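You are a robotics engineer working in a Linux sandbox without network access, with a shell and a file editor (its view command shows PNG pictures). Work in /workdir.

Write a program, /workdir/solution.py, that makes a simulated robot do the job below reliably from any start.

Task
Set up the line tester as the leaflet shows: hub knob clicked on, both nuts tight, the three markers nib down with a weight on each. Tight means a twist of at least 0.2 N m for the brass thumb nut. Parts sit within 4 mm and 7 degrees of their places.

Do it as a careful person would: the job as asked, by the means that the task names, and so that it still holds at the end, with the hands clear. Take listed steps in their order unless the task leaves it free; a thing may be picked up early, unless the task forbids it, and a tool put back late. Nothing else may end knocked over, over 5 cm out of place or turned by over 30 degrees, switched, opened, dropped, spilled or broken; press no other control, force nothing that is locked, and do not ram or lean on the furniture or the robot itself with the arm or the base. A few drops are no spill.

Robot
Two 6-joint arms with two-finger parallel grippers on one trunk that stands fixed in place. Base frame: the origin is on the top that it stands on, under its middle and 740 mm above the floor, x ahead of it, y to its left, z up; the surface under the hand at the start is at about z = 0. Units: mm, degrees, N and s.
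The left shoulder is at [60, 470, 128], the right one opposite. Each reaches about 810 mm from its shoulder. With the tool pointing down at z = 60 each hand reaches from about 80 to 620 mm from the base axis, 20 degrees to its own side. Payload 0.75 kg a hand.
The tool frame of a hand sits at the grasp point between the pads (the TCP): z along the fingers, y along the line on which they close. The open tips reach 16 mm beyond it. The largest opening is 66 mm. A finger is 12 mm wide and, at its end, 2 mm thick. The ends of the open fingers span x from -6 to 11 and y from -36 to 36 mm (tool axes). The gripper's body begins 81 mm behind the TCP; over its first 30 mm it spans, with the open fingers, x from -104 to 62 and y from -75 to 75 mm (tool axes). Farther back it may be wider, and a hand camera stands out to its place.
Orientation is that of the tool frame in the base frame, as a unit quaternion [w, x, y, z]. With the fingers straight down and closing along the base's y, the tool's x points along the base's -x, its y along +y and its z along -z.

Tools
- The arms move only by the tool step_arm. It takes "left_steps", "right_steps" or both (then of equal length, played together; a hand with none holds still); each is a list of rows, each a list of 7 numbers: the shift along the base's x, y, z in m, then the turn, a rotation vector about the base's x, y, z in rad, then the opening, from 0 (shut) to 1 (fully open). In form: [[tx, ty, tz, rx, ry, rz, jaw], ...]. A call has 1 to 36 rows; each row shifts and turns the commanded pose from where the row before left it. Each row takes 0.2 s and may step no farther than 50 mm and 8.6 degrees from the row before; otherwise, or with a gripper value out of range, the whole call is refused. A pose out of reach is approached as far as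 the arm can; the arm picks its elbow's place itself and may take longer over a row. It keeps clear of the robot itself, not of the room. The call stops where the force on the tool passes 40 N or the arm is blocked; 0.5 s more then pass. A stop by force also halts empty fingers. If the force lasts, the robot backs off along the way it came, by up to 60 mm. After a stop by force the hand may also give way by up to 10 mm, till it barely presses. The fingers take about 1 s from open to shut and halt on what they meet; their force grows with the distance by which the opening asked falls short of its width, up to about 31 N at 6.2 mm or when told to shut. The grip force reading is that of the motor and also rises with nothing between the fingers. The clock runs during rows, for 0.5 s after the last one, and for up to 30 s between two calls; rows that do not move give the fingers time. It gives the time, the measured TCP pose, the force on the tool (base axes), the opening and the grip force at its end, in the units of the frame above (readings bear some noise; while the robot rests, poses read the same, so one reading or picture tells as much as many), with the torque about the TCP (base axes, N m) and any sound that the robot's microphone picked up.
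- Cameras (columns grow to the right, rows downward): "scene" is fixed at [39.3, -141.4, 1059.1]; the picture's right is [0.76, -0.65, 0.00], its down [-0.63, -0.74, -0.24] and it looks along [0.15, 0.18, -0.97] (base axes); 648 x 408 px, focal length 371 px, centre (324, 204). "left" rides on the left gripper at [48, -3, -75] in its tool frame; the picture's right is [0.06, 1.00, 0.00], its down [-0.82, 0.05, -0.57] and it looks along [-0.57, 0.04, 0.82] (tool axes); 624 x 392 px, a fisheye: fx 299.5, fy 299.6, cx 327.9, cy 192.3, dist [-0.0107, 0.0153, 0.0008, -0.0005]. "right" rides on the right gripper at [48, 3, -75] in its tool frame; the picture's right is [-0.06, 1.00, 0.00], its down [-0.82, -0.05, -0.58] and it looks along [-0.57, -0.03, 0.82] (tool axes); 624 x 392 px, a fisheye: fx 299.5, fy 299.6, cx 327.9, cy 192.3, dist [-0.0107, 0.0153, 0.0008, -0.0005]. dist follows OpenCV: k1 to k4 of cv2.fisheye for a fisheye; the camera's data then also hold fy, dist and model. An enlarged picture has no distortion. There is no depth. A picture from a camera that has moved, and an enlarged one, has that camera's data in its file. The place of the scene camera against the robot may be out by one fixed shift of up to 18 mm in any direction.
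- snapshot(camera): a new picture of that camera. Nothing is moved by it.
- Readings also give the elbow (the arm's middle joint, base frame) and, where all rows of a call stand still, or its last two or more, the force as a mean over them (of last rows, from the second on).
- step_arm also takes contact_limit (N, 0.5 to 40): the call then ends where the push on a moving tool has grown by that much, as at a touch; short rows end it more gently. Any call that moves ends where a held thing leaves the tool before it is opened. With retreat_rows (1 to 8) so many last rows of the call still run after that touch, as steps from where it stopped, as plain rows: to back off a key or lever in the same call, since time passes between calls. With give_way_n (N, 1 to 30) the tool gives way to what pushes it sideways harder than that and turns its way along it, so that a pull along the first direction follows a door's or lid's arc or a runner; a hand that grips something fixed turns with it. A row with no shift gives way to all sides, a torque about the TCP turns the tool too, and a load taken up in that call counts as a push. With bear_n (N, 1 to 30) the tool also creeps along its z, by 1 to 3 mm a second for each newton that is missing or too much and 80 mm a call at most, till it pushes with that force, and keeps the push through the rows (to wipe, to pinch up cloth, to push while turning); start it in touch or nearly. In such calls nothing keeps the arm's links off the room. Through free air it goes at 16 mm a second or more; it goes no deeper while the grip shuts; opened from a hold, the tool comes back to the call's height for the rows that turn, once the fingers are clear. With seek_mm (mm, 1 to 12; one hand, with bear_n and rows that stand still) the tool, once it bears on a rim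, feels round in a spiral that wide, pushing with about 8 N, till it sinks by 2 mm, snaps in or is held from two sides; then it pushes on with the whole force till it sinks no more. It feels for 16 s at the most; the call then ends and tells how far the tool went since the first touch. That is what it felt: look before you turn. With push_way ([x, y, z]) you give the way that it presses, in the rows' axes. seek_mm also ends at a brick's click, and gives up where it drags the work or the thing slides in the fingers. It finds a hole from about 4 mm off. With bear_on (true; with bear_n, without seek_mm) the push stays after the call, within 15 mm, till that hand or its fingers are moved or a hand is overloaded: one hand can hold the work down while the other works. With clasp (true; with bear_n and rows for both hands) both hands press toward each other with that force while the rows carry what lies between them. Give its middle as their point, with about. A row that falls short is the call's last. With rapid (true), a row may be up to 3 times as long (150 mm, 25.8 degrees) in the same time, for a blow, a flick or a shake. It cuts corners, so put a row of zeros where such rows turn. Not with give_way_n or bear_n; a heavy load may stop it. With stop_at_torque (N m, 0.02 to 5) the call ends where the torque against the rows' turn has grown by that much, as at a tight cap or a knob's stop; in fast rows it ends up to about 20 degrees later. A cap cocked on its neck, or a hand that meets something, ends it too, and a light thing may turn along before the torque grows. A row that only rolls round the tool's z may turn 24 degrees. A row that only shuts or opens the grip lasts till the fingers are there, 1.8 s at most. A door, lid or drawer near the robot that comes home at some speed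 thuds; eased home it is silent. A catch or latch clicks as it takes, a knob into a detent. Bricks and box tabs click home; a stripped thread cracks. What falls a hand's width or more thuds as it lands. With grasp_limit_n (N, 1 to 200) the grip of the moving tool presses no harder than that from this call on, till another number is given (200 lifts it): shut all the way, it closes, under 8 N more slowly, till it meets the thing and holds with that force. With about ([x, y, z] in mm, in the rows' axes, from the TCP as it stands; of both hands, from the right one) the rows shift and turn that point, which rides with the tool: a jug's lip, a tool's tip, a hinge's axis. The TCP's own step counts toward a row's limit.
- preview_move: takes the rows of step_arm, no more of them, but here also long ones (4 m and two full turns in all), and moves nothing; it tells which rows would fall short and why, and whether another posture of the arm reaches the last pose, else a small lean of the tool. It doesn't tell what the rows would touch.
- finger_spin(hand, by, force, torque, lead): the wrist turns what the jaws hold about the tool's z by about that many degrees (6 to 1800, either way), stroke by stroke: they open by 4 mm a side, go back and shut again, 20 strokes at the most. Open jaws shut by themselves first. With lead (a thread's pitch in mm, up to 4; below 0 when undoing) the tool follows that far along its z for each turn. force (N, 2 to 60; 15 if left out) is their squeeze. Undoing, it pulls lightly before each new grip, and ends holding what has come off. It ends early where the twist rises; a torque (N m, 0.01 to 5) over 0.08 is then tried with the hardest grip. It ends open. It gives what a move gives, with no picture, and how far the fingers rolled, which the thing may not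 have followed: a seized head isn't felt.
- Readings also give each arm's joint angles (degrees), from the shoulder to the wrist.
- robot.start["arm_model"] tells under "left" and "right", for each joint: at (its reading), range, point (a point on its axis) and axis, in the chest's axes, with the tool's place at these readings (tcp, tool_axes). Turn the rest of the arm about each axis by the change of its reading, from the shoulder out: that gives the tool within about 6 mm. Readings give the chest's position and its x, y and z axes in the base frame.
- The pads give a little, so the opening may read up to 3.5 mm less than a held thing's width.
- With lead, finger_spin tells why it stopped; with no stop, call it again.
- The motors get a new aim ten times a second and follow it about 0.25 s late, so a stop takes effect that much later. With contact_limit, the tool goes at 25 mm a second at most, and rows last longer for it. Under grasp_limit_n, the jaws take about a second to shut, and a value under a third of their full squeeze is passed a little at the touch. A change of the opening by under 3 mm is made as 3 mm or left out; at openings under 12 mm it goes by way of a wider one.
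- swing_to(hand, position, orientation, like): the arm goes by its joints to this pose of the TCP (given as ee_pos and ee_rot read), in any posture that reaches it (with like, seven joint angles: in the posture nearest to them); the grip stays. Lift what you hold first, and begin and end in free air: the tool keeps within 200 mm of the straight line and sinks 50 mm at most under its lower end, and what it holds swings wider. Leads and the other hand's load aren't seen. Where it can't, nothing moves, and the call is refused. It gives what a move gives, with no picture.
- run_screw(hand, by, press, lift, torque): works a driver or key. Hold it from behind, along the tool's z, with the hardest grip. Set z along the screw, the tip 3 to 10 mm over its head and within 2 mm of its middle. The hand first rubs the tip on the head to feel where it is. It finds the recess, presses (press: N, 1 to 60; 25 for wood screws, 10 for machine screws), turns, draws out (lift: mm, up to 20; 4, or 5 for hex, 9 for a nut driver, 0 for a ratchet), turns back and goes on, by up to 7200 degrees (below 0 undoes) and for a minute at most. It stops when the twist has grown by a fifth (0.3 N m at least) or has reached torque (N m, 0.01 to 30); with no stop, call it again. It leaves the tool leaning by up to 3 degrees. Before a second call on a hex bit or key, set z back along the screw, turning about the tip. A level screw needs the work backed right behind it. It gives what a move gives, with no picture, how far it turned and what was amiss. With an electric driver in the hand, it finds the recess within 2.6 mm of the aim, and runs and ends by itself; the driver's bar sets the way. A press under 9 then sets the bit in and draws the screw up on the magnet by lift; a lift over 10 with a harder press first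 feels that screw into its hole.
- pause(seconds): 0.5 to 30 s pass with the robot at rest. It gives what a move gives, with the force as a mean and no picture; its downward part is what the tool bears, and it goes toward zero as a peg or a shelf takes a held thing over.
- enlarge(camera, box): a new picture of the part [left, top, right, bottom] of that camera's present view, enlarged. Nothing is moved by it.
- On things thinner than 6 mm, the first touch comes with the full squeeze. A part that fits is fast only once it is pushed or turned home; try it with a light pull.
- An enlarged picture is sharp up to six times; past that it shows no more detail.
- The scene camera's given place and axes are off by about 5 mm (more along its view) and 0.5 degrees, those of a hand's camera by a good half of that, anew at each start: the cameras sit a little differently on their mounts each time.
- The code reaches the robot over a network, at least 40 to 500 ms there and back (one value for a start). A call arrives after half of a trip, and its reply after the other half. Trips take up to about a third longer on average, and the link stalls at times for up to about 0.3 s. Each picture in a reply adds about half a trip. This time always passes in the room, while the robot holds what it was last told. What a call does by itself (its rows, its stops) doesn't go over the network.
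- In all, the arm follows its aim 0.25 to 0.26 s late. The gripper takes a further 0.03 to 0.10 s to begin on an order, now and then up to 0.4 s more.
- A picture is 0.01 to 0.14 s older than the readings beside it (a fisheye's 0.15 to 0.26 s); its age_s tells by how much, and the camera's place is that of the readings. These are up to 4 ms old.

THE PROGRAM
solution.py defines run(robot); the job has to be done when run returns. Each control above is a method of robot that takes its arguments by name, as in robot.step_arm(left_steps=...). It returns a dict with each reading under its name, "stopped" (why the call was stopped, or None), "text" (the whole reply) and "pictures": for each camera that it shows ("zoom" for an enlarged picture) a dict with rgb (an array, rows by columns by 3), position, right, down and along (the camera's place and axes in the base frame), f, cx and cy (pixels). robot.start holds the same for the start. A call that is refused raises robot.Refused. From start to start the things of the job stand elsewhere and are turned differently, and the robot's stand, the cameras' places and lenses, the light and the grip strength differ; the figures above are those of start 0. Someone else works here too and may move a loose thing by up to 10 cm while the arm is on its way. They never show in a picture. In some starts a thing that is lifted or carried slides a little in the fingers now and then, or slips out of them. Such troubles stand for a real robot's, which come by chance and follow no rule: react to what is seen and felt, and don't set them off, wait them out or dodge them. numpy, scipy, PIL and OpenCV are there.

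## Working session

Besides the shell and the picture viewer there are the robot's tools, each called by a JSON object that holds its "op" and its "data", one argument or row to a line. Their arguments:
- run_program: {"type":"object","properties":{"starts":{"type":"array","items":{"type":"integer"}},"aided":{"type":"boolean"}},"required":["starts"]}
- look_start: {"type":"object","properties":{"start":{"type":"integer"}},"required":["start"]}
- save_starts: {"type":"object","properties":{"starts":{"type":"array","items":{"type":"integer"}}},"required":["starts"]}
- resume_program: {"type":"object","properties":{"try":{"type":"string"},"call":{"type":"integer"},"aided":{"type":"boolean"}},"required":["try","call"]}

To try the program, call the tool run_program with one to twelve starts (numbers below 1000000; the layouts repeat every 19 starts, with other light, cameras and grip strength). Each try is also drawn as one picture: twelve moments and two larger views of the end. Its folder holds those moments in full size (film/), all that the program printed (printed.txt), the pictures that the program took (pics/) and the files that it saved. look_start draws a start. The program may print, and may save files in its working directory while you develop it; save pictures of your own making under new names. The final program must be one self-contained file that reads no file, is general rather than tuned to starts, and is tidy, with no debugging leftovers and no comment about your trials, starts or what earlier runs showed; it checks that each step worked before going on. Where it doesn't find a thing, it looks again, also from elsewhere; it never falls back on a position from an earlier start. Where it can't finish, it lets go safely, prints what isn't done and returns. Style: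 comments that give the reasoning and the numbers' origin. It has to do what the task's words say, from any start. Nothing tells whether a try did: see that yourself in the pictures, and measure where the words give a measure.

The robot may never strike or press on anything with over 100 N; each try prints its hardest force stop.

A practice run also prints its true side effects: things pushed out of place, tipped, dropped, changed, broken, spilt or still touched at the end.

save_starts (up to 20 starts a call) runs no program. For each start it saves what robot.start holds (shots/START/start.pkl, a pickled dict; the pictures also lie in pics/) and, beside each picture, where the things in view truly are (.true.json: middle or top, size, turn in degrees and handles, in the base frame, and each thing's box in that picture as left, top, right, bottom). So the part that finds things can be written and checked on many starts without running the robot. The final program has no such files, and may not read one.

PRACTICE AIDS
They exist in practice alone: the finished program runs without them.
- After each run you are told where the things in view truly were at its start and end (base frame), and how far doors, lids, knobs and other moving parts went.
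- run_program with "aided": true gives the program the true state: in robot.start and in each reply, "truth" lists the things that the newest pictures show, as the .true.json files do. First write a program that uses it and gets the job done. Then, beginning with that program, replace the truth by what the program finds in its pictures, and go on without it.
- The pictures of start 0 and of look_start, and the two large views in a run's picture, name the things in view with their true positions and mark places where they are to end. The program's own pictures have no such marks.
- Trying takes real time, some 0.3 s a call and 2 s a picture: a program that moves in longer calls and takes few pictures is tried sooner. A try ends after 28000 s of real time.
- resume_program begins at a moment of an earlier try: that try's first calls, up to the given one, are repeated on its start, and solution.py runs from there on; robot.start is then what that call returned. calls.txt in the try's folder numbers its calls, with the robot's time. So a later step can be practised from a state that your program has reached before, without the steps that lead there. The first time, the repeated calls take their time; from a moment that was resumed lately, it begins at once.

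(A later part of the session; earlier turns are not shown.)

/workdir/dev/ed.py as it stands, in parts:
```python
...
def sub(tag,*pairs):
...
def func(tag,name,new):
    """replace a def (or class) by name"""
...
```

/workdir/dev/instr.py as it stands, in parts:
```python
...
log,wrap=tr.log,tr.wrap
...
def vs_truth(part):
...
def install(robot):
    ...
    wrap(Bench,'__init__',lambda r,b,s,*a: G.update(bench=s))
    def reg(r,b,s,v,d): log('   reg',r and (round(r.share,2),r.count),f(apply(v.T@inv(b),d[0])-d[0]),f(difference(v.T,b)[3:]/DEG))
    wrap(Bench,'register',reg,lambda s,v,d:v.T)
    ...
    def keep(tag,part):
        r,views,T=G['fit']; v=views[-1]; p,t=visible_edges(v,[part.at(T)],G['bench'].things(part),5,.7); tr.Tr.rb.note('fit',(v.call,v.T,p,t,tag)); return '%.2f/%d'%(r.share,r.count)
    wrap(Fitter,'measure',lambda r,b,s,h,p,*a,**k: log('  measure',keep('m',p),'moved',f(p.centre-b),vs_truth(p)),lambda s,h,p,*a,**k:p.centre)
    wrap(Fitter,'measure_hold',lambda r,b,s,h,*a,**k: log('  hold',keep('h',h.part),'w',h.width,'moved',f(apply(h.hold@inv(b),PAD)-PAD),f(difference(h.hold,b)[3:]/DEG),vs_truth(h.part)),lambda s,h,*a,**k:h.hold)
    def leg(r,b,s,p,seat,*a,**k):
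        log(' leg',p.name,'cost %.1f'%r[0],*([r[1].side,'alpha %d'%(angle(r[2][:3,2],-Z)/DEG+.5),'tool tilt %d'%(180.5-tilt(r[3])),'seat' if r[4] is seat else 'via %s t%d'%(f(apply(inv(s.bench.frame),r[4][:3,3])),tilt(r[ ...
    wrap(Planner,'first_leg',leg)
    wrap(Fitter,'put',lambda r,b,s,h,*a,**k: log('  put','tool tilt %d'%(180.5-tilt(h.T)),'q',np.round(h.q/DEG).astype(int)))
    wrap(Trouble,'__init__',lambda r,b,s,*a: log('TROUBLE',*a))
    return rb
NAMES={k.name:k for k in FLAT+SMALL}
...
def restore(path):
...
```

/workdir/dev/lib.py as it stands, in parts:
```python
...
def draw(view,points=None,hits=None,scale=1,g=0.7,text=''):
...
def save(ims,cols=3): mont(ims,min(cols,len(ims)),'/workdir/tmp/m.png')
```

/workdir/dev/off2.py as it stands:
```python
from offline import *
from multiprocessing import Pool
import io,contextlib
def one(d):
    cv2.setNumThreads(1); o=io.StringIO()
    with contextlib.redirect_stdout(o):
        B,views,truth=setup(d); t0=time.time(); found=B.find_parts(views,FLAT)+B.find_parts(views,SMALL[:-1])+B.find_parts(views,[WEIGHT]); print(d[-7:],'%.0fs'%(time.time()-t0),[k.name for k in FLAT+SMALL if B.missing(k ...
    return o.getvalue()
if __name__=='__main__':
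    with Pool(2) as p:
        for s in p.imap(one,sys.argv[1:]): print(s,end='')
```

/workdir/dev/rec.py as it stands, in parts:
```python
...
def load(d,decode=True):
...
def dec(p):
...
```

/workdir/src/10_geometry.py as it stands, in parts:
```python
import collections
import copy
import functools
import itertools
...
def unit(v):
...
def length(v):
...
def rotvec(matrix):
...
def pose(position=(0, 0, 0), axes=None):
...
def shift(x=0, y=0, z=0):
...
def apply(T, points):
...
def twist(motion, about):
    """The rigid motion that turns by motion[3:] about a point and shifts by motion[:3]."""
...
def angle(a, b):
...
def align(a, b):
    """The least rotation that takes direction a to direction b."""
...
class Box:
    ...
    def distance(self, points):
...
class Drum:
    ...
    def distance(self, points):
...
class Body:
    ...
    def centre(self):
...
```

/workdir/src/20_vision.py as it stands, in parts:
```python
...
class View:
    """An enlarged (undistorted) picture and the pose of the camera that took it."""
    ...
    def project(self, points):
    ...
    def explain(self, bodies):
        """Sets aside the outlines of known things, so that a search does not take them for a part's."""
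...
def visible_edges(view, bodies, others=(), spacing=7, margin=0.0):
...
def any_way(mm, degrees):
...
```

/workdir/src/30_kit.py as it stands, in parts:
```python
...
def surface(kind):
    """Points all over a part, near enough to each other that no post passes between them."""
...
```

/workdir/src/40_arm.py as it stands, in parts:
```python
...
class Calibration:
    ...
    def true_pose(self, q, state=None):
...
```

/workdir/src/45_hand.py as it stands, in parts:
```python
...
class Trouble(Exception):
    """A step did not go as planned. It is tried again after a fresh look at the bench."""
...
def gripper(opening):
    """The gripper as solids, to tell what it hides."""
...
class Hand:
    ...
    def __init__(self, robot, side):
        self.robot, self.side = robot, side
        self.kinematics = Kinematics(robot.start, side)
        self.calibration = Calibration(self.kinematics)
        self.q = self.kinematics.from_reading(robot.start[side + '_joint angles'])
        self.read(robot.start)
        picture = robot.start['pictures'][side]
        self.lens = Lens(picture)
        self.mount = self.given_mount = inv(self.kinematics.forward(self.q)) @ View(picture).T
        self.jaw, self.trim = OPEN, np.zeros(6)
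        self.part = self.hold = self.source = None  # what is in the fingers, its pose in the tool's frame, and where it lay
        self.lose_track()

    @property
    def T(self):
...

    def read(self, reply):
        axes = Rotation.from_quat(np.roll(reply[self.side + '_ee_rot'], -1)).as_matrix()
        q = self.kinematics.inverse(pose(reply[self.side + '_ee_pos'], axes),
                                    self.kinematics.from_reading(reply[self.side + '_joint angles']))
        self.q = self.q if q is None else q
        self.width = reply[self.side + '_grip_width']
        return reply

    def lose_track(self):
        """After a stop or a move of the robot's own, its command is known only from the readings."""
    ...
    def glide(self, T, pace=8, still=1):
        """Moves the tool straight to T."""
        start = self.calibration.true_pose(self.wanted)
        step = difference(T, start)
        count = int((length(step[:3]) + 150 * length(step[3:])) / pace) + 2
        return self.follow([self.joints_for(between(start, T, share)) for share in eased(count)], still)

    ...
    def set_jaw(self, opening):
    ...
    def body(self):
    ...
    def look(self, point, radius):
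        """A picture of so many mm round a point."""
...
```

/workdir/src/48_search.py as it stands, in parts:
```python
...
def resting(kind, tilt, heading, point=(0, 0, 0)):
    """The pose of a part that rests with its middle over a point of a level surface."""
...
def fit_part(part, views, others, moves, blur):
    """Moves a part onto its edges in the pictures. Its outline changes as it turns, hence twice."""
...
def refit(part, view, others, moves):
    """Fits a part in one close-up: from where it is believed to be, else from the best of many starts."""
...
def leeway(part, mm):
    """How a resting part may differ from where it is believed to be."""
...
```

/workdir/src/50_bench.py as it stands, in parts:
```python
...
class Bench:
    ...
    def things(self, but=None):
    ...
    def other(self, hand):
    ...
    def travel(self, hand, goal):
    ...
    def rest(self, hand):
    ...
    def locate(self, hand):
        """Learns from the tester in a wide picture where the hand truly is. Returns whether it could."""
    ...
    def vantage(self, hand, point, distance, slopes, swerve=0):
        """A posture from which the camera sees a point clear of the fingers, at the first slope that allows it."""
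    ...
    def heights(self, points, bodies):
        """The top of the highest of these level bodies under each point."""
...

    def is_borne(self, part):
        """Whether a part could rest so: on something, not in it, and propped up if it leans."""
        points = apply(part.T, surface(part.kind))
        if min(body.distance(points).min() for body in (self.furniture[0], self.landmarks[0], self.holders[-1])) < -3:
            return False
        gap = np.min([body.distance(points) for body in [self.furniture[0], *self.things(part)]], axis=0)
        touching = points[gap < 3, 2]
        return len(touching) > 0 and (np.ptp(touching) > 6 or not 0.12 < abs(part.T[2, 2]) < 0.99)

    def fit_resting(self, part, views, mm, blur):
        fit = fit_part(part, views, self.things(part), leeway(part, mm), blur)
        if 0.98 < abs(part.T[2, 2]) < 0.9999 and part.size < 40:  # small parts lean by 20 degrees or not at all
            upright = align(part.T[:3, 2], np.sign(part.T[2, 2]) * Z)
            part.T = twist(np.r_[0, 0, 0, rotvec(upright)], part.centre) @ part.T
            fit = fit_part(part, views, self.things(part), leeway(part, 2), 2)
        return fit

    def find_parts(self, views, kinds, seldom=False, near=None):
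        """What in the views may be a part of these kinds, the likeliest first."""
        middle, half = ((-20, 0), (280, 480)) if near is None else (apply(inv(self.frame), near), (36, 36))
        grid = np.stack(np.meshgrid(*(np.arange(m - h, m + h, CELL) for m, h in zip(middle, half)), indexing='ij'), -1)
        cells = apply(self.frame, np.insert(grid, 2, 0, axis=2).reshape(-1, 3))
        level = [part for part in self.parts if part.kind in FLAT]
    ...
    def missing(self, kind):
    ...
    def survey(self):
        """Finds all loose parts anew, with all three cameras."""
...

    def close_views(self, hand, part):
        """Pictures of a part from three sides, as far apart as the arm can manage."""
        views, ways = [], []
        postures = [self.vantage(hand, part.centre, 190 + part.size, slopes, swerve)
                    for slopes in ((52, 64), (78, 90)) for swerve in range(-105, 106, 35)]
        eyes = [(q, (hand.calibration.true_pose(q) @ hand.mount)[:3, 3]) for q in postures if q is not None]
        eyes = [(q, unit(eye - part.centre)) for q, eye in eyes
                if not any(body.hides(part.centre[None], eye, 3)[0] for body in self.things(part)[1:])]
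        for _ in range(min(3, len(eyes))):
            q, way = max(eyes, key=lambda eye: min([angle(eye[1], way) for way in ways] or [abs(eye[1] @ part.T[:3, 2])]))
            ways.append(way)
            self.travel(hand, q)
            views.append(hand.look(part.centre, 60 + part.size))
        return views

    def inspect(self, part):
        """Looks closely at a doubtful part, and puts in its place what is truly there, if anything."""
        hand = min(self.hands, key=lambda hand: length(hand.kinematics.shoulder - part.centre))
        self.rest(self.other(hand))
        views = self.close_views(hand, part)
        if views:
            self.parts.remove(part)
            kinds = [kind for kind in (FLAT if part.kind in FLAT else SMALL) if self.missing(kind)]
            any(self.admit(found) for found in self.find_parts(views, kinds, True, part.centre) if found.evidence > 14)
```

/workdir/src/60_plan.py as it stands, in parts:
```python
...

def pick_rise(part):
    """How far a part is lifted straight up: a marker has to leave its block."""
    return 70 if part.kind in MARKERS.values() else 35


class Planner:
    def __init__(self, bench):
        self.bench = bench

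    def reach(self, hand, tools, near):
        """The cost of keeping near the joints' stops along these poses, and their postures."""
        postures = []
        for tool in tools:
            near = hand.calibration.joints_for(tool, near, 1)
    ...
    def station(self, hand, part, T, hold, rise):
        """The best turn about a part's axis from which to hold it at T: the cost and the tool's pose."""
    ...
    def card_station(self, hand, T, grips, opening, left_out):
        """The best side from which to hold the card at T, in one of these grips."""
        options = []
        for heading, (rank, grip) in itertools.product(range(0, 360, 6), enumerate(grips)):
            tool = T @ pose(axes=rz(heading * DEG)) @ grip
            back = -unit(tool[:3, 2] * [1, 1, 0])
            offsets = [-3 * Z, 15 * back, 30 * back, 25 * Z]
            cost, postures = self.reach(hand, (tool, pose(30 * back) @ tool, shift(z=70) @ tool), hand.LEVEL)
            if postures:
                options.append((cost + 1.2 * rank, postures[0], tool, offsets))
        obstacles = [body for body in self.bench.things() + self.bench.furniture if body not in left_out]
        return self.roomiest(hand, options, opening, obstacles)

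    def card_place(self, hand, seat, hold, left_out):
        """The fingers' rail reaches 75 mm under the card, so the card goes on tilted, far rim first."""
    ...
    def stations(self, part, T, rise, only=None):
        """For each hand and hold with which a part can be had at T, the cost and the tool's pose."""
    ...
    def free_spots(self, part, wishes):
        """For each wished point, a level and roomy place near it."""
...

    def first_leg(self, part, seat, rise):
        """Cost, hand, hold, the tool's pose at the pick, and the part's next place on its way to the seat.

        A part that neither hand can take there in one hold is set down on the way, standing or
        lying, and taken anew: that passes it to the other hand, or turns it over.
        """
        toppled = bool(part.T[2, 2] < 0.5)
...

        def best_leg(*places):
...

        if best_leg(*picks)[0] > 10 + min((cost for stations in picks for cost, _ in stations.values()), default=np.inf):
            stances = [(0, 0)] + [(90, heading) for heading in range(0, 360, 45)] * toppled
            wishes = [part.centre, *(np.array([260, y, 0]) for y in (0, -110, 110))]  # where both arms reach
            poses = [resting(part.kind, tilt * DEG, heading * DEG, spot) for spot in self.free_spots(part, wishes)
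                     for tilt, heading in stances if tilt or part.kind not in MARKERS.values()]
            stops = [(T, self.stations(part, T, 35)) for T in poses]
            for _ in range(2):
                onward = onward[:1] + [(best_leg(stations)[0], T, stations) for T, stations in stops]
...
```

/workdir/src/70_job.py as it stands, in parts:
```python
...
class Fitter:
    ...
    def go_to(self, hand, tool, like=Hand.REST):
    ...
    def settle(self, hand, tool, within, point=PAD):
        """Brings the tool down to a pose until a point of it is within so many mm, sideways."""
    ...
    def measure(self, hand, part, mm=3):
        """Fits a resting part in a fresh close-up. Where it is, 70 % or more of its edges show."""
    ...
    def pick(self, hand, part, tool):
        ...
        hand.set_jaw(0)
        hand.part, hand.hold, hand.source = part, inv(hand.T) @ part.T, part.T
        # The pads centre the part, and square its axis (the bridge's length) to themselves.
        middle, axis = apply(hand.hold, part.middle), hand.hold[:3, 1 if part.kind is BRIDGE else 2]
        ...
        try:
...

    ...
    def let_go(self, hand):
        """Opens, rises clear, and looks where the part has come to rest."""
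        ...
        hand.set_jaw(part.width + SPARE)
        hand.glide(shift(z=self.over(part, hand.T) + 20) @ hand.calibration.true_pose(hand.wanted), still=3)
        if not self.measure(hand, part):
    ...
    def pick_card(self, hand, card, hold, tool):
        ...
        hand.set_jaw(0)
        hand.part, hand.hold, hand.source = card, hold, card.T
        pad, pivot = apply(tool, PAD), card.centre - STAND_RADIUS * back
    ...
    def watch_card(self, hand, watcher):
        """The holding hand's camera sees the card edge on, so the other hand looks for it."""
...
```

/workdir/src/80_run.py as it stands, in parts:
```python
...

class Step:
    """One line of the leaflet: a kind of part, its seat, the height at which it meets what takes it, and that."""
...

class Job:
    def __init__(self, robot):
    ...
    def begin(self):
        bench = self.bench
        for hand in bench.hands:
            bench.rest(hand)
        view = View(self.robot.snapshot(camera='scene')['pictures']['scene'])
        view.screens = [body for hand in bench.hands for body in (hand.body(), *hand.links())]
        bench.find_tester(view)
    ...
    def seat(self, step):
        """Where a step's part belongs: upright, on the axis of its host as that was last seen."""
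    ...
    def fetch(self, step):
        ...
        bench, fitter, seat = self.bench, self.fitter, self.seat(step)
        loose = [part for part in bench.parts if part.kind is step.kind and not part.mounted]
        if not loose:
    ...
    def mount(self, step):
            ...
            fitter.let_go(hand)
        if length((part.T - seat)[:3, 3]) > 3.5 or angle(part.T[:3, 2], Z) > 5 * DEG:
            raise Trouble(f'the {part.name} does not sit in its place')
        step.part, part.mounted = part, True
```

View /workdir/tmp/m.png

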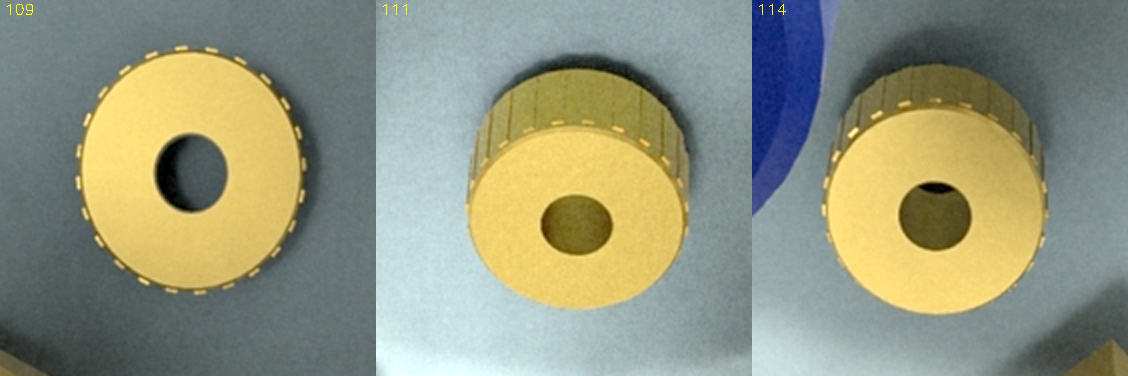

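```bash
cd /workdir; cat src/20_vision.py; sed -n '/^class Drum/,/^class Hull/p' src/10_geometry.py | head -120
```

```text
# ---------------------------------------------------------------------------
# Seeing: the known shapes are laid over the edges in a picture.
# ---------------------------------------------------------------------------

class View:
    """An enlarged (undistorted) picture and the pose of the camera that took it."""

    def __init__(self, picture):
        self.rgb = np.ascontiguousarray(picture['rgb'])
        # The square root evens out the contrast of dark and bright things.
        roots = np.float32(np.sqrt(np.arange(256) / max(np.percentile(self.rgb[::3, ::3], 70), 10)) * 100)
        self.tone = cv2.GaussianBlur(roots[self.rgb], (0, 0), 0.6)
        axes = np.c_[picture['right'], picture['down'], picture['along']]
        self.T = pose(picture['position'], rot(rotvec(axes)))
        self.f = picture['f']
        self.centre = np.array([picture['cx'], picture['cy']]) - 0.5
        self.size = np.array(self.rgb.shape[1::-1])
        self.grain = max(0.12, float(np.median(np.abs(self.tone[:, 2:] - self.tone[:, :-2]))) / 2)
        self.screens = []  # parts of the robot that are in this picture
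        self.explained = np.zeros(self.rgb.shape[:2], np.uint8)  # pixels that a search leaves aside

    @property
    def eye(self):
        return self.T[:3, 3]

    def project(self, points):
        local = (points - self.eye) @ self.T[:3, :3]
        return self.f * local[..., :2] / np.maximum(local[..., 2:], 1e-3) + self.centre

    def ray(self, pixels):
        flat = (np.asarray(pixels, float) - self.centre) / self.f
        return unit(np.concatenate([flat, np.ones_like(flat[..., :1])], -1) @ self.T[:3, :3].T)

    def inside(self, pixels, border=3):
        return np.all((pixels > border) & (pixels < self.size - 1 - border), axis=-1)

    def shows(self, points, others=(), margin=0.0, border=3):
        """Which points are in the picture, and not behind the robot or other things."""
        shown = self.inside(self.project(points), border)
        for body in [*self.screens, *others]:
            index = np.flatnonzero(shown)
            rays, middle = unit(points[index] - self.eye), body.centre - self.eye
            index = index[np.linalg.norm(np.cross(rays, middle), axis=1) < body.size + margin]
            if len(index):
                shown[index] = ~body.hides(points[index], self.eye, margin)
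        return shown

    def explain(self, bodies):
        """Sets aside the outlines of known things, so that a search does not take them for a part's."""
        self.explained[:] = 0
        for body in [*self.screens, *bodies]:
            for hull in (solid.hulls[0] for solid in body.solids):
                for corners in (apply(body.T, hull), apply(body.T, hull[hull[:, 2] == hull[:, 2].max()])):
                    depth = (corners - self.eye) @ self.T[:3, 2]
                    if depth.min() > 5:
                        outline = cv2.convexHull(self.project(corners).round().astype(np.int32))
                        cv2.polylines(self.explained, [outline], True, 1, int(min(2 * self.f / depth.mean(), 12)) + 1)

    def normals(self, points, tangents):
        pixels = self.project(points)
        along = unit(self.project(points + 0.1 * tangents) - pixels)
        return pixels, along[..., ::-1] * [1, -1]

    def colour(self, points):
        """The name of the colour at these points. The bench is near grey, which takes out the cast."""
        neutral = np.median(self.rgb[::4, ::4], axis=(0, 1))
        red, green, blue = np.median(sample(self.rgb, self.project(points)[None])[0], axis=0) / neutral + 0.05
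        if red > 1.7 * green:
            return 'red'
        return 'yellow' if red > 1.5 * blue else 'blue' if blue > 1.5 * red else 'grey'

    def contrast(self, pixels, normals, reach):
        """Strength of the colour step across each edge, at each pixel up to reach from it."""
        across = np.arange(-reach - 1, reach + 2)[None, :, None] * normals[:, None]
        along = (normals[:, ::-1] * [1, -1])[:, None]
        tone = sum(sample(self.tone, pixels[:, None] + across + k * along) for k in (-2, -1, 0, 1, 2)) / 5
        return np.sqrt(np.mean((tone[:, 2:] - tone[:, :-2]) ** 2, axis=2)) / 2

    def edges_near(self, pixels, normals, reach):
        """Offsets (pixels) of the steps across each edge, and how sure each is (0 to 1)."""
        step = self.contrast(pixels, normals, reach + 3)
        before, here, after = step[:, 2:-4], step[:, 3:-3], step[:, 4:-2]
        peak = (here > before) & (here >= after)
        offset = np.arange(-reach, reach + 1) + np.clip(
            0.5 * (after - before) / (2 * here - before - after + 1e-6), -0.5, 0.5)
        # A true edge is sharp; shadows and shading fall off over more than three pixels.
        sharp = np.maximum(here - 0.8 * np.minimum(step[:, :-6], step[:, 6:]) - self.grain, 0)
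        peak &= sample(self.explained, pixels[:, None] + offset[..., None] * normals[:, None]) == 0
        return offset, peak * sharp ** 2 / (sharp ** 2 + (0.35 + self.grain) ** 2)


def sample(image, pixels):
    pixels = np.clip(pixels, -9, 9999).astype(np.float32)
    return cv2.remap(image, pixels[..., 0], pixels[..., 1], cv2.INTER_LINEAR, borderMode=cv2.BORDER_REPLICATE)


def visible_edges(view, bodies, others=(), spacing=7, margin=0.0):
    points, tangents = [np.zeros((0, 3))], [np.zeros((0, 3))]
    for body in bodies:
        p, t = body.edges(view.eye, spacing / view.f)
        shown = view.shows(p, [b for b in (*bodies, *others) if b is not body], margin)
        points.append(p[shown])
        tangents.append(t[shown])
    points, tangents = np.vstack(points), np.vstack(tangents)
    new = view.explained[tuple(view.project(points).round().astype(int).T[::-1])] == 0
    return points[new], tangents[new]


class Fit:
    """The rigid motion that lays edges onto pictures.

    sights: (view, points, tangents) for each picture. freedom: one row (shift, turn about the
    point) for each way in which they may move, as long as the expected error. slack: the mm by
    which the pictures may disagree among themselves. Every step near an edge draws on it,
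    weighted by a bell whose width shrinks from blur to one pixel.
    """

    def __init__(self, sights, freedom, about, blur=4.0, slack=0.0):
        self.sights = [sight for sight in sights if len(sight[1])]
        self.freedom, self.about, self.slack = np.array(freedom, float).reshape(-1, 6), about, slack
        ways = len(self.freedom)
        boldness = np.concatenate([np.linalg.norm(tangents, axis=1) for _, _, tangents in sights] + [[]])
        self.amount, self.motion, self.hits = np.zeros(ways + 2 * len(self.sights)), np.eye(4), 0 * boldness
        information = prior = np.eye(len(self.amount))
        while self.sights:
            rates, offsets, sure = self.measure(int(2.5 * blur) + 2)
            change = np.zeros(len(self.amount))
            for _ in range(4):
                miss = offsets - (rates @ change)[:, None]
                pull = sure * np.exp(-0.5 * (miss / blur) ** 2)
                # Neighbouring points err alike, so each counts as good to 1.5 bell widths only.
                pull *= (boldness / (pull.sum(1) + 0.15) / (1.5 * blur) ** 2)[:, None]
                information = (rates.T * pull.sum(1)) @ rates + prior
                change += np.linalg.solve(information, rates.T @ (pull * miss).sum(1) - self.amount - change)
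            self.amount += change
            self.motion = twist(self.amount[:ways] @ self.freedom, about)
            if blur <= 0.8:
                self.hits = boldness * (sure * np.exp(-0.5 * (miss / 1.1) ** 4)).max(1)
                break
            blur = max(0.8, blur * 0.62)
        self.count = boldness.sum()
        self.share = self.hits.sum() / max(self.count, 1)
        self.evidence = self.hits.sum() - 0.45 * (boldness ** 1.5).sum()  # edges found, against edges missed
        self.spread = self.freedom.T @ np.linalg.inv(information)[:ways, :ways] @ self.freedom

    def measure(self, reach):
        """How fast each edge point moves across its edge with each amount, and the steps near it."""
        rates, offsets, sure = [], [], []
        for k, (view, points, tangents) in enumerate(self.sights):
            moved = apply(self.motion, points)
            pixels, normals = view.normals(moved, tangents @ self.motion[:3, :3].T)
            local = (moved - view.eye) @ view.T[:3, :3]
            depth = np.maximum(local[:, 2:], 5)
            lean = (normals * local[:, :2]).sum(1, keepdims=True) / depth
            gain = (np.c_[normals, -lean] * view.f / depth) @ view.T[:3, :3].T
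            nudge = np.eye(len(self.amount))[len(self.freedom) + 2 * k:][:2] * self.slack * view.f / depth.mean()
            rates.append(normals @ nudge)
            rates[-1][:, :len(self.freedom)] = (
                np.c_[gain, np.cross(moved - apply(self.motion, self.about), gain)] @ self.freedom.T)
            found = view.edges_near(pixels + nudge @ self.amount, normals, reach)
            offsets.append(found[0])
            sure.append(found[1] * view.inside(pixels)[:, None])
        return np.vstack(rates), np.vstack(offsets), np.vstack(sure)


def freedom(shifts=(), turns=()):
    return np.array([np.r_[s, 0, 0, 0] for s in shifts] + [np.r_[0, 0, 0, t] for t in turns], float)


def any_way(mm, degrees):
    return freedom(np.eye(3) * mm, np.eye(3) * degrees * DEG)


def edge_maps(view, width):
    """For eight directions, how near each pixel is to an edge across that direction."""
    dx, dy = (cv2.Sobel(view.tone, cv2.CV_32F, *order) / 8 for order in ((1, 0), (0, 1)))
    xx, xy, yy = (cv2.GaussianBlur(m.mean(2), (0, 0), 0.7) for m in (dx * dx, dx * dy, dy * dy))
    step = np.sqrt(np.hypot(xx - yy, 2 * xy))
    sharp = cv2.morphologyEx(step, cv2.MORPH_TOPHAT, np.ones((7, 7), np.uint8))
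    sharp *= step > 0.6 * cv2.dilate(step, np.ones((3, 3), np.uint8))  # a strong edge is no wider than a weak one
    sure = sharp ** 2 / (sharp ** 2 + (0.25 + view.grain) ** 2)
    sure[view.explained > 0] = 0
    twice = np.arctan2(2 * xy, xx - yy)
    maps = []
    for k in range(8):
        one = (sure * np.maximum(np.cos(twice - k * np.pi / 4), 0) ** 4).astype(np.float32)
        one = cv2.dilate(one, np.ones((2 * int(width / 2) + 1,) * 2, np.uint8))
        maps.append(cv2.GaussianBlur(one, (0, 0), max(0.4, width / 2)))
    return np.array(maps)


def direction(normals):
    return np.round(np.arctan2(normals[..., 1], normals[..., 0]) * 8 / np.pi).astype(int) % 8


def edge_scores(view, maps, pixels, normals):
    """How well edges at these pixels agree with the picture; 0 outside of it."""
    spot = np.round(np.clip(pixels, 0, view.size - 1)).astype(int)
    return maps[direction(normals), spot[..., 1], spot[..., 0]] * view.inside(pixels)


def search_turn(view, points, tangents, degrees, keep=4):
    """Turns of the scene about the camera, up to so many degrees, under which its edges fit best."""
    step = max(4.0 / view.f, degrees * DEG / 12)
    maps = edge_maps(view, step * view.f * 1.3)
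    pick = np.linspace(0, len(points) - 1, min(len(points), 250)).astype(int)
    sight, normals = points[pick] - view.eye, view.normals(points[pick], tangents[pick])[1]
    fine, coarse = (np.arange(-int(degrees * DEG / s), int(degrees * DEG / s) + 1) * s for s in (step, 1.5 * step))
    grid = np.stack(np.meshgrid(coarse, fine, fine, indexing='ij'), -1)[..., ::-1]
    grid = grid @ align(Z, unit(sight).mean(0)).T
    score = np.zeros(grid.shape[:3])
    for k, layer in enumerate(grid):
        turned = sight @ Rotation.from_rotvec(layer.reshape(-1, 3)).as_matrix().transpose(0, 2, 1)
        score[k] = edge_scores(view, maps, view.project(turned + view.eye), normals).mean(1).reshape(score.shape[1:])
    peaks = np.argwhere(score == ndimage.maximum_filter(score, 3))
    peaks = sorted(map(tuple, peaks), key=lambda index: -score[index])[:keep]
    return [twist(np.r_[0, 0, 0, grid[index]], view.eye) for index in peaks]
class Drum:
    """An upright cylinder whose rims may be bevelled. A polished side mirrors the bench, and hardly shows."""

    def __init__(self, radius, foot, top, bevel=(0, 0), at=(0, 0), seen=True, foot_seen=True, side=1.0):
        self.radius, self.foot, self.top, self.bevel = radius, foot, top, bevel
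        self.at, self.seen, self.foot_seen, self.side = np.array(at, float), seen, foot_seen, side
        self.hulls = [np.vstack([circle(radius - 0.1, z, 14 if radius < 60 else 28, at)[0]
                                 for z in (foot + bevel[0], top - bevel[1])])]

    def edges(self, eye, step):
        """Rims that border a face turned to the eye, and the two lines of the outline."""
        if not self.seen:
            return []
        r, found = self.radius, []
        ends = [(self.top, 1, self.bevel[1])] + [(self.foot, -1, self.bevel[0])] * self.foot_seen
        for z, up, bevel in ends:
            rims = [(r, z, (0, up), (1, 0))] if not bevel else [
                (r - bevel, z, (0, up), (1, up)), (r, z - up * bevel, (1, up), (1, 0))]
            for radius, height, *normals in rims:
                points, tangents = circle(radius, height, ring_count(radius, step), self.at)
                sight = eye - points
                outward = sight[:, 0] * tangents[:, 1] - sight[:, 1] * tangents[:, 0]
                inner, outer = (a * outward + b * sight[:, 2] > 0 for a, b in normals)
                boldness = np.where(inner, 1, self.side) if height == z else np.where(inner & outer, FAINT, self.side)
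                found.append((points[inner | outer], (tangents * boldness[:, None])[inner | outer]))
        toward = eye[:2] - self.at
        if length(toward) > 1.1 * r:
            for side in (-1, 1):
                a = np.arctan2(toward[1], toward[0]) + side * np.arccos(r / length(toward))
                xy = self.at + r * np.array([np.cos(a), np.sin(a)])
                points, tangents = line(np.r_[xy, self.foot + self.bevel[0]], np.r_[xy, self.top - self.bevel[1]],
                                        step * length(eye - np.r_[xy, self.top]) / length(toward))
                found.append((points, tangents * self.side))
        return found

    def distance(self, points):
        out = np.hypot(*(points[:, :2] - self.at).T) - self.radius
        over = np.maximum(self.foot - points[:, 2], points[:, 2] - self.top)
        return np.hypot(np.maximum(out, 0), np.maximum(over, 0)) + np.minimum(np.maximum(out, over), 0)


class Hull:
```

```bash
cd /workdir; python - <<'E'
import json,glob
seen=set()
for p in sorted(glob.glob('shots/*/pics/*.true.json')):
    d=json.load(open(p)); d=d if isinstance(d,list) else d.get('things',d)
    for t in d:
        if 'nut' in t['name']:
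            k=(p.split('/')[1],t['name'],str(t.get('centre')))
            if k not in seen: seen.add(k); print(k,{a:b for a,b in t.items() if a in('size','tilt','top')})
E
cat dev/offline.py
```

```text
"""offline.py RUNDIR [k]: run find_parts on the k-th logged survey"""
import sys; sys.path.insert(0,'/workdir/dev')
from lib import *
import time,types
def setup(d,k=0):
    L=load(d,False); calls=[e for e in L if e[0]!='note']
    st=dict(calls[0][2]); st['pictures']={c:dec(p) for c,p in st['pictures'].items()}
    B=Bench(types.SimpleNamespace(start=st))
    frame,vs=[e[2] for e in L if e[0]=='note' and e[1]=='survey'][k][:2]
    B.frame=frame; B.landmarks=[BOARD.at(frame),PLATE.at(frame)]; B.holders=[b.at(frame) for b in HOLDERS+KEEP_OFF]
    views=[]; truth={}
    for call,T,scr in vs:
        v=View(dec(calls[call][2]['pictures']['zoom'])); v.T=T; v.screens=[(LINK if abs(sz-LINK.size)<1e-6 else gripper(66)).at(t) for sz,t in scr]; views.append(v)
        for t in calls[call][2].get('truth') or []: truth[(t['name'],tuple(t['centre']))]=t
    return B,views,truth
def report(B,truth,found):
    off=np.array([359,-30 if B.frame[1,3]<20 else 70,0]); used=set(); out=[]; ev={id(p):e for e,p in found}
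    for p in B.parts:
        c=apply(inv(B.frame),p.centre)+off; tilt=angle(p.T[:3,2],Z)/DEG
        m=[(length(c-t['centre']),k) for k,t in truth.items() if p.name.split()[-1] in k[0] and (p.name.split()[-1]!='marker' or p.name.split()[0] in k[0])]
        d,k=min(m) if m else (99,None)
        tt=truth[k]['tilt'] if k else 0
        if 'marker' in p.name: tt=180-tt
        ok=not truth or (d<4 or p.kind is NUT and not m) and abs(tt-tilt)<8; used.add(k if d<4 else None)
        if not ok or ev[id(p)]<22 or p.kind is WEIGHT: out.append('%s:%d'%(p.name.split()[-1][:4],ev[id(p)]) if ok else '\n  BAD %s ev %d %s tilt %d (d %.1f true tilt %d)\n'%(p.name,ev[id(p)],c,tilt,d,tt))
    print(' '.join(out))
    for k in truth:
        if k not in used and any(q.name.split()[-1] in k[0] for q in FLAT+SMALL) and 'stand' not in k[0] and 'block' not in k[0]: print('  MISSED',k,truth[k]['tilt'])
    riv=[]
    for e,p in sorted(found,key=lambda x:-x[0]):
        near=min(B.parts,key=lambda q:length(q.centre-p.centre))
        if near.kind is p.kind and length(near.centre-p.centre)<6 and angle(near.T[:3,2],p.T[:3,2])<.3: continue
        riv.append('%s/t%d:%d%s'%(p.name.split()[-1][:4],angle(p.T[:3,2],Z)/DEG,e,'@%s:%d'%(near.name.split()[-1][:4],ev[id(near)]) if length(near.centre-p.centre)<35 else '@FREE'))
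    print('  rivals',' '.join([r for r in riv if 'FREE' in r or 'weig' in r.split('@')[1]][:5]))
if __name__=='__main__':
    for d in sys.argv[1:]:
        B,views,truth=setup(d); t0=time.time(); found=B.find_parts(views,FLAT)+B.find_parts(views,SMALL); print(d,len(views),'views %.0fs'%(time.time()-t0),[k.name for k in FLAT+SMALL if B.missing(k)]); report(B,truth,found)
    save([draw(v,visible_edges(v,B.parts,B.holders)[0],scale=.62) for v in views],4)
```

```bash
cd /workdir; cat > dev/offline.py <<'E'
"""setup(dir,k): bench + views of the k-th logged search"""
import sys; sys.path.insert(0,'/workdir/dev')
from lib import *
import time,types,instr
def setup(d,k=0,L=None):
    L=L or load(d,False); calls=[e for e in L if e[0]!='note']
    st=dict(calls[0][2]); st['pictures']={c:dec(p) for c,p in st['pictures'].items()}
    B=Bench(types.SimpleNamespace(start=st)); instr.G['bench']=B
    frame,vs,near,parts=[e[2] for e in L if e[0]=='note' and e[1]=='survey'][k]
    B.frame=frame; B.landmarks=[BOARD.at(frame),PLATE.at(frame)]; B.holders=[b.at(frame) for b in HOLDERS+KEEP_OFF]
    for n,T,m in parts: B.parts.append(instr.NAMES[n].at(T)); B.parts[-1].mounted=m
    views=[]; truth={}
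    for call,T,scr in vs:
        v=View(dec(calls[call][2]['pictures']['zoom'])); v.T=T; v.call=call; v.screens=[(LINK if abs(sz-LINK.size)<1e-6 else gripper(66)).at(t) for sz,t in scr]; views.append(v)
        for t in calls[call][2].get('truth') or []: truth[(t['name'],tuple(t['centre']))]=t
    B.near=near
    return B,views,truth
def crop(v,part,others=(),scale=2,r=90):
    p,t=visible_edges(v,[part],others,5,.7); h=Fit([(v,p,t)],any_way(.001,.0001),v.eye,.8).hits if len(p) else None
    im=draw(v,p,h,scale); c=(v.project(part.centre)*scale).astype(int); r=int(r*scale); im=np.pad(im,((r,r),(r,r),(0,0)))
    return im[c[1]:c[1]+2*r,c[0]:c[0]+2*r]
E
rm dev/off2.py dev/crops.py dev/plan0.py
python - <<'E'
import sys; sys.path.insert(0,'/workdir/dev')
from offline import *
B,views,truth=setup('runs/011_start2',3)
print([v.call for v in views],apply(inv(B.frame),B.near))
p=NUT.at(pose(B.near*[1,1,0]+9*Z))
fit=B.fit_resting(p,views,4,2.5); print(fit.share,fit.evidence,apply(inv(B.frame),p.centre),B.is_borne(p),fit.amount)
save([crop(v,p) for v in views],3)
E
```

```text
[109, 111, 114] [-133.16  158.23   16.72]
0.7759673960311516 103.33166454187494 [-132.98  158.6    13.32] False [ 0.01 -0.   -0.26  0.63  0.65  0.34 -2.31  2.76  3.87 -0.33  2.78]
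```

View /workdir/tmp/m.png

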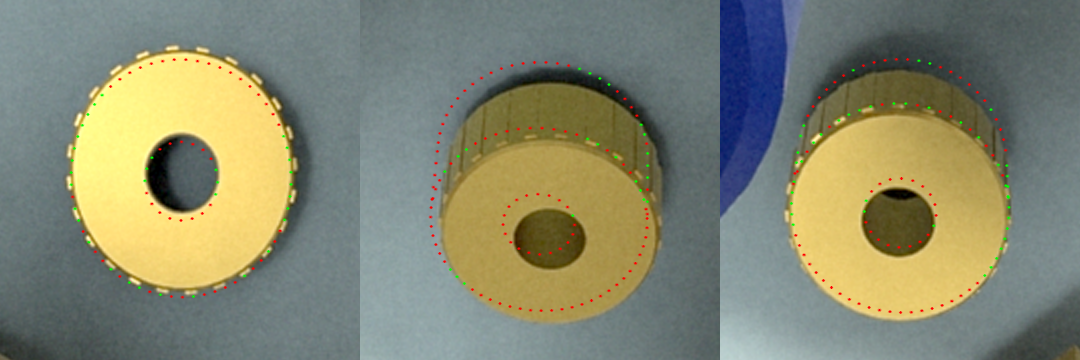

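```bash
cd /workdir/dev; python - <<'E'
from ed import *
func('50','Bench.is_borne','''
    def is_borne(self, part):
        """Whether a part could rest so, give or take half the board's thickness: on something, and propped up if it leans."""
        points = apply(part.T, surface(part.kind))
        if min(body.distance(points).min() for body in (self.furniture[0], self.landmarks[0], self.holders[-1])) < -4.4:
            return False
        gap = np.min([body.distance(points) for body in [self.furniture[0], *self.things(part)]], axis=0)
        return gap.min() < 4.5 and (np.ptp(points[gap < gap.min() + 3.5, 2]) > 5.5 or not 0.12 < abs(part.T[2, 2]) < 0.99)
''')
func('50','Bench.fit_resting','''
    def fit_resting(self, part, views, mm, blur):
        fit = fit_part(part, views, self.things(part), leeway(part, mm), blur)
        if 0.98 < abs(part.T[2, 2]) < 0.9999 and part.size < 40:  # small parts lean by 20 degrees or not at all
            upright = align(part.T[:3, 2], np.sign(part.T[2, 2]) * Z)
            part.T = twist(np.r_[0, 0, 0, rotvec(upright)], part.centre) @ part.T
            fit = fit_part(part, views, self.things(part), leeway(part, 2), 2)
        # What it rests on tells its height better than pictures from above do.
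        gap = apply(part.T, part.corners)[:, 2].min() - self.heights(part.centre[None], self.landmarks)[0]
        if -7 < gap < 4.5 and part.size < 40 and not 0.12 < abs(part.T[2, 2]) < 0.99:
            part.T = shift(z=-gap) @ part.T
        return fit
''')
sub('50','''    def inspect(self, part):
        """Looks closely at a doubtful part, and puts in its place what is truly there, if anything."""
        hand = min(self.hands, key=lambda hand: length(hand.kinematics.shoulder - part.centre))
        self.rest(self.other(hand))
        views = self.close_views(hand, part)
''','''    def confirm(self, part):
        """Whether a close look shows the part within a few mm of its pose, which it corrects."""
        views = self.close_views(part)
        for view in views:
            view.explain(self.things(part))
        fit = fit_part(part, views, self.things(part), any_way(3, 2), 5)
        return fit.share > 0.55 and fit.evidence > 10

    def inspect(self, part):
        """Looks closely at a doubtful part, and puts in its place what is truly there, if anything."""
        views = self.close_views(part)
''','''    def close_views(self, hand, part):
        """Pictures of a part from three sides, as far apart as the arm can manage."""
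        views, ways = [], []
''','''    def close_views(self, part):
        """Pictures of a part from three sides, as far apart as the nearer arm can manage."""
        hand = min(self.hands, key=lambda hand: length(hand.kinematics.shoulder - part.centre))
        self.rest(self.other(hand))
        views, ways, hand.jaw = [], [], OPEN
''','''    def is_borne(self, part):''','''    def rise(self, part):
        """How far a part is lifted straight up, to come clear of a block or a post that holds it."""
        points = apply(part.T, surface(part.kind))
        fixed = [body for body in self.things(part) if body not in self.parts or body.mounted]
        return max(35, self.heights(points, fixed).max() - points[:, 2].min() + 20)

    def is_borne(self, part):''')
func('60','pick_rise','')
sub('60','pick_rise(part)','self.bench.rise(part)')
sub('60','''            stances = [(0, 0)] + [(90, heading) for heading in range(0, 360, 45)] * toppled
            wishes = [part.centre, *(np.array([260, y, 0]) for y in (0, -110, 110))]  # where both arms reach
            poses = [resting(part.kind, tilt * DEG, heading * DEG, spot) for spot in self.free_spots(part, wishes)
                     for tilt, heading in stances if tilt or part.kind not in MARKERS.values()]
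            stops = [(T, self.stations(part, T, 35)) for T in poses]
''','''            stops = [(T, self.stations(part, T, 35)) for T in self.free_places(part, toppled)]
''','''    def first_leg(self''','''    def free_places(self, part, lying):
        """Poses in which a part could be set down, near where it is or where both arms reach."""
        stances = [(0, 0)] * (part.kind not in MARKERS.values()) + [(90, heading) for heading in range(0, 360, 45)] * lying
        wishes = [part.centre, *(np.array([260, y, 0]) for y in (0, -110, 110))]
        return [resting(part.kind, tilt * DEG, heading * DEG, spot)
                for spot in self.free_spots(part, wishes) for tilt, heading in stances]

    def first_leg(self''')
sub('45','''                self.lose_track()
                raise Trouble(f'the {self.side} arm stopped''','''                self.lose_track()
                self.part = None if 'left the tool' in reply['text'] else self.part
                raise Trouble(f'the {self.side} arm stopped''',
"# what is in the fingers, its pose in the tool's frame, and where it lay","# what is in the fingers, its pose in the tool's frame, and where it lay\n        self.taken_at = None  # the tool's pose when it was picked up")
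sub('70','''        hand.part, hand.hold, hand.source = part, inv(hand.T) @ part.T, part.T
''','''        hand.part, hand.hold, hand.source, hand.taken_at = part, inv(hand.T) @ part.T, part.T, tool
''','pick_rise(part)','self.bench.rise(part)','hand.part, hand.hold, hand.source = card, hold, card.T','hand.part, hand.hold, hand.source, hand.taken_at = card, hold, card.T, tool')
func('70','Fitter.put_card','''
    def thread_card(self, hand, watcher, aim):
        """Lowers the tilted card till its far rim lies on the turntable, and draws its hole against the hub."""
        for _ in range(5):
            self.watch_card(hand, watcher)
            self.settle(hand, shift(z=10) @ aim @ inv(hand.hold), 0.6, hand.hold[:3, 3])
            self.watch_card(hand, watcher)
            tool = aim @ inv(hand.hold)
            hand.glide(shift(z=-1) @ tool, 4, 2)
            self.watch_card(hand, watcher)
            miss = (hand.part.T - aim)[:3, 3]
            if length(miss[:2]) < 1.5 and miss[2] < 2.5:  # the hole's play and the hub's bevel make 2 mm
                return hand.glide(pose(1.2 * backward(tool) - 2 * Z) @ tool, 1, 2)
        raise Trouble('the card does not go over the hub')

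    def card_has_sunk(self, watcher, card, back):
        """Whether the near rim has followed the lower finger down, or the card hangs on the hub's top."""
        held, fits = card.T, []
        for tip in (0, 4, 7.5, 11):
            card.T = twist(np.r_[0, 0, 0, tip * DEG * np.cross(Z, back)], (held[:3, 3] - 78 * back) * [1, 1, 0] + 37 * Z) @ held
            view = fits[0][2] if fits else watcher.look(card.centre, 115)
            view.screens = [watcher.body(), self.bench.other(watcher).body()]
            fits.append((refit(card, view, self.bench.things(card), any_way(2, 1.5)).share, card.T, view))
        card.T = max(fits, key=lambda fit: fit[0])[1]
        return card.T[2, 3] < min(held[2, 3] - 4, 53)

    def put_card(self, hand, seat):
        """Threads the card over the hub, lets the near rim down by opening, and draws the finger out from under it."""
        bench, card, watcher = self.bench, hand.part, self.bench.other(hand)
        tool = self.planner.card_place(hand, seat, hand.hold, [card])[1]
        if tool is None:
            raise Trouble('no room for the hand beside the turntable')
        aim = tool @ hand.hold
        self.go_to(hand, shift(z=25) @ tool, hand.LEVEL)
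        card.T = hand.T @ hand.hold
        post = bench.vantage(watcher, aim[:3, 3], 260, (85, 78, 71, 64, 57, 50))
        if post is None:
            raise Trouble('no place from which to watch the card')
        watcher.jaw = OPEN
        bench.travel(watcher, post)
        bench.locate(watcher)
        for _ in range(4):
            self.thread_card(hand, watcher, aim)
            for opening in (14, CARD_LEAVE):
                hand.set_jaw(opening)
            if self.card_has_sunk(watcher, card, backward(tool)):
                break
            hand.set_jaw(0)
        else:
            raise Trouble('the card hangs on the hub')
        hand.part, card.T = None, seat
        hand.glide(pose(26 * backward(tool)) @ hand.aim, 4, 3)
        if not self.measure(watcher, card):
            raise Trouble('the card does not lie on the turntable')

    def set_aside(self, hand):
        """Sets the held part down where that is easiest: where it came from, or on a free spot."""
        part = hand.part
        places = [hand.source] + self.planner.free_places(part, part.kind not in FLAT)
        place = min(places, key=lambda T: self.planner.station(hand, part, T, hand.hold, 35)[0] + 3 * (T is not hand.source))
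        rise = self.bench.rise(part.at(place))
        self.put(hand, place, rise - 20 if rise > 40 else 0)
        self.let_go(hand)

    def take_back(self, hand):
        """Undoes the pick without measuring; the arm is soft enough for a part that has slid."""
        like = hand.LEVEL if hand.part.kind is CARD else hand.REST
        self.go_to(hand, shift(z=self.bench.rise(hand.part.at(hand.source)) + 25) @ hand.taken_at, like)
        hand.glide(hand.taken_at, 5)

    def free(self, hand):
        """Empties a hand without dropping anything, and takes it out of the way."""
        for way in (self.set_aside, self.take_back):
            if hand.part and (way == self.take_back if hand.part.kind is CARD else hand.width > 2):
                with contextlib.suppress(Trouble):
                    way(hand)
        hand.part = None
        if not hand.jaw:
            hand.set_jaw(hand.width + SPARE)
        for step in [26 * backward(hand.T)] * int(abs(hand.T[2, 1]) > 0.5) + [40 * Z] * int(hand.T[2, 3] < 220):
            with contextlib.suppress(Trouble):
                hand.glide(pose(step) @ hand.aim)
        self.bench.rest(hand)
''')
sub('70',"back = -unit(tool[:3, 2] * [1, 1, 0])","back = backward(tool)","hand.calibration.true_pose(hand.wanted)","hand.aim")
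sub('60',"back = -unit(tool[:3, 2] * [1, 1, 0])","back = backward(tool)",'''class Planner:''','''def backward(tool):
    """The level direction in which a slanting tool is drawn back."""
    return -unit(tool[:3, 2] * [1, 1, 0])


class Planner:''')
sub('45','''        start = self.calibration.true_pose(self.wanted)
''','''        start = self.aim
''','''    def read(self, reply):''','''    @property
    def aim(self):
        return self.calibration.true_pose(self.wanted)

    def read(self, reply):''')
sub('10','import collections\n','import collections\nimport contextlib\n')
sub('80','''        loose = [part for''','''        for hand in bench.hands:
            if hand.part:
                return hand
        loose = [part for''','''        if length((part.T - seat)[:3, 3]) > 3.5 or angle(part.T[:3, 2], Z) > 5 * DEG:
            raise Trouble(f'the {part.name} does not sit in its place')
        step.part, part.mounted = part, True
''','''        if not sits(part, seat):
            raise Trouble(f'the {part.name} does not sit in its place')
        step.part, part.mounted = part, True

    def recover(self, step):
        """Frees the hands, and finds out anew how things stand."""
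        bench = self.bench
        for hand in sorted(bench.hands, key=lambda hand: -hand.T[2, 3]):
            self.fitter.free(hand)
        # A part that was let fall over its seat may well have found it.
        part = step.kind.at(self.seat(step))
        bench.parts = [other for other in bench.parts if other.kind is not step.kind or other.mounted
                       or length((other.centre - part.centre)[:2]) > 40]
        if bench.missing(step.kind) and step.kind not in (KNOB, NUT) and bench.confirm(part) and sits(part, self.seat(step)):
            bench.parts.append(part)
            step.part, part.mounted = part, True
        else:
            bench.survey()

    def see_through(self, step):
        for attempt in range(7):
            try:
                if attempt:
                    self.recover(step)
                if not step.part:
                    self.mount(step)
                return True
            except Trouble as trouble:
                print(f'{step.kind.name}: {trouble}')
        return False
''','''class Job:''','''def sits(part, seat):
    """The task allows 4 mm and 7 degrees."""
    return length((part.T - seat)[:3, 3]) < 3.5 and angle(part.T[:3, 2], Z) < 5 * DEG


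class Job:''')
sub('dev/instr.py',"    wrap(Trouble,","""    wrap(Fitter,'card_has_sunk',lambda r,b,s,w,c,k: log('  sunk',r,vs_truth(c)))
    wrap(Bench,'confirm',lambda r,b,s,p: log('  confirm',r,vs_truth(p)))
    wrap(Job,'recover',None,lambda s,st: log('RECOVER'))
    wrap(Trouble,""","(round(r.share,2),r.count)","'%.2f/%d'%(r.share,r.count)")
E
cd /workdir; cat > solution.py <<'E'
import sys; sys.path.insert(0,'/workdir/dev')
from instr import *
def run(robot):
    rb=install(robot); job=restore('/workdir/runs/011_start11/ck_6.pkl')
    for step in job.steps[6:9]:
        if not job.see_through(step): break
    log('cpu',time.process_time())
E
sed -i 's/for attempt in range(7):/for attempt in range(ATTEMPTS):/; s/^class Step:/ATTEMPTS = 2\n\n\nclass Step:/' src/80_run.py; python -c "import solution"
```

```text
(no output)
```

{"op": "resume_program", "data": {
  "try": "011_start11",
  "call": 249,
  "aided": true
}}

```text
start 11: the program ran to its end; ended at 1303 s after 189 calls; force stops 0; side effects: none; picture: runs/012_start11/film.png
truly, at the start (base frame, mm): bearing ring middle [276.0, -249.0, 13.0], turned 41.0 degrees; black turntable middle [401.0, 240.0, 24.0], turned -90.0 degrees; round test card middle [409.0, -300.0, 40.0], turned -90.0 degrees; spacer sleeve middle [496.0, 6.0, 38.0], turned -54.0 degrees; spacer sleeve middle [281.0, -202.0, 38.0], turned -76.0 degrees; yellow bridge middle [209.0, -30.0, 25.0], turned -90.0 degrees; guide bush middle [404.0, -201.0, 23.0], turned -92.0 degrees; black sample marker middle [268.0, 245.0, 82.0], turned -90.0 degrees; steel weight middle [213.0, 272.0, 20.0], turned -143.0 degrees; guide bush middle [222.0, -347.0, 23.0], turned -24.0 degrees; blue sample marker middle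 [268.0, 185.0, 82.0], turned -90.0 degrees; steel weight middle [270.0, 377.0, 12.0], turned -175.0 degrees; guide bush middle [333.0, -202.0, 23.0], turned 24.0 degrees; red sample marker middle [268.0, 305.0, 82.0], turned -90.0 degrees; steel weight middle [336.0, 373.0, 12.0], turned -176.0 degrees; red hub knob middle [374.0, -390.0, 21.0], turned -7.0 degrees
truly, at the end (base frame, mm): bearing ring middle [359.0, -30.0, 25.0], turned 26.0 degrees; black turntable middle [359.0, -30.0, 44.0], turned 106.0 degrees; round test card middle [360.0, -30.0, 38.0], turned -11.0 degrees; spacer sleeve middle [359.0, 84.0, 50.0], turned 34.0 degrees; spacer sleeve middle [359.0, -144.0, 50.0], turned -136.0 degrees; yellow bridge middle [359.0, -30.0, 85.0], turned -90.0 degrees; guide bush middle [404.0, -201.0, 23.0], turned -92.0 degrees; black sample marker middle [268.0, 245.0, 82.0], turned -90.0 degrees; steel weight middle [213.0, 272.0, 20.0], turned -143.0 degrees; guide bush middle [222.0, -347.0, 23.0], turned -24.0 degrees; blue sample marker middle [268.0, 186.0, 82.0], turned -90.0 degrees; steel weight middle [270.0, 377.0, 12.0], turned -175.0 degrees; guide bush middle [333.0, -202.0, 23.0], turned 24.0 degrees; red sample marker middle [268.0, 305.0, 82.0], turned -90.0 degrees; steel weight middle [336.0, 373.0, 12.0], turned -176.0 degrees; red hub knob middle [359.0, -30.0, 51.0], turned 44.0 degrees
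bridge: the right arm stopped: stopped in row 7 (right hand): the held thing left the tool; the commanded pose is now the measured one
```

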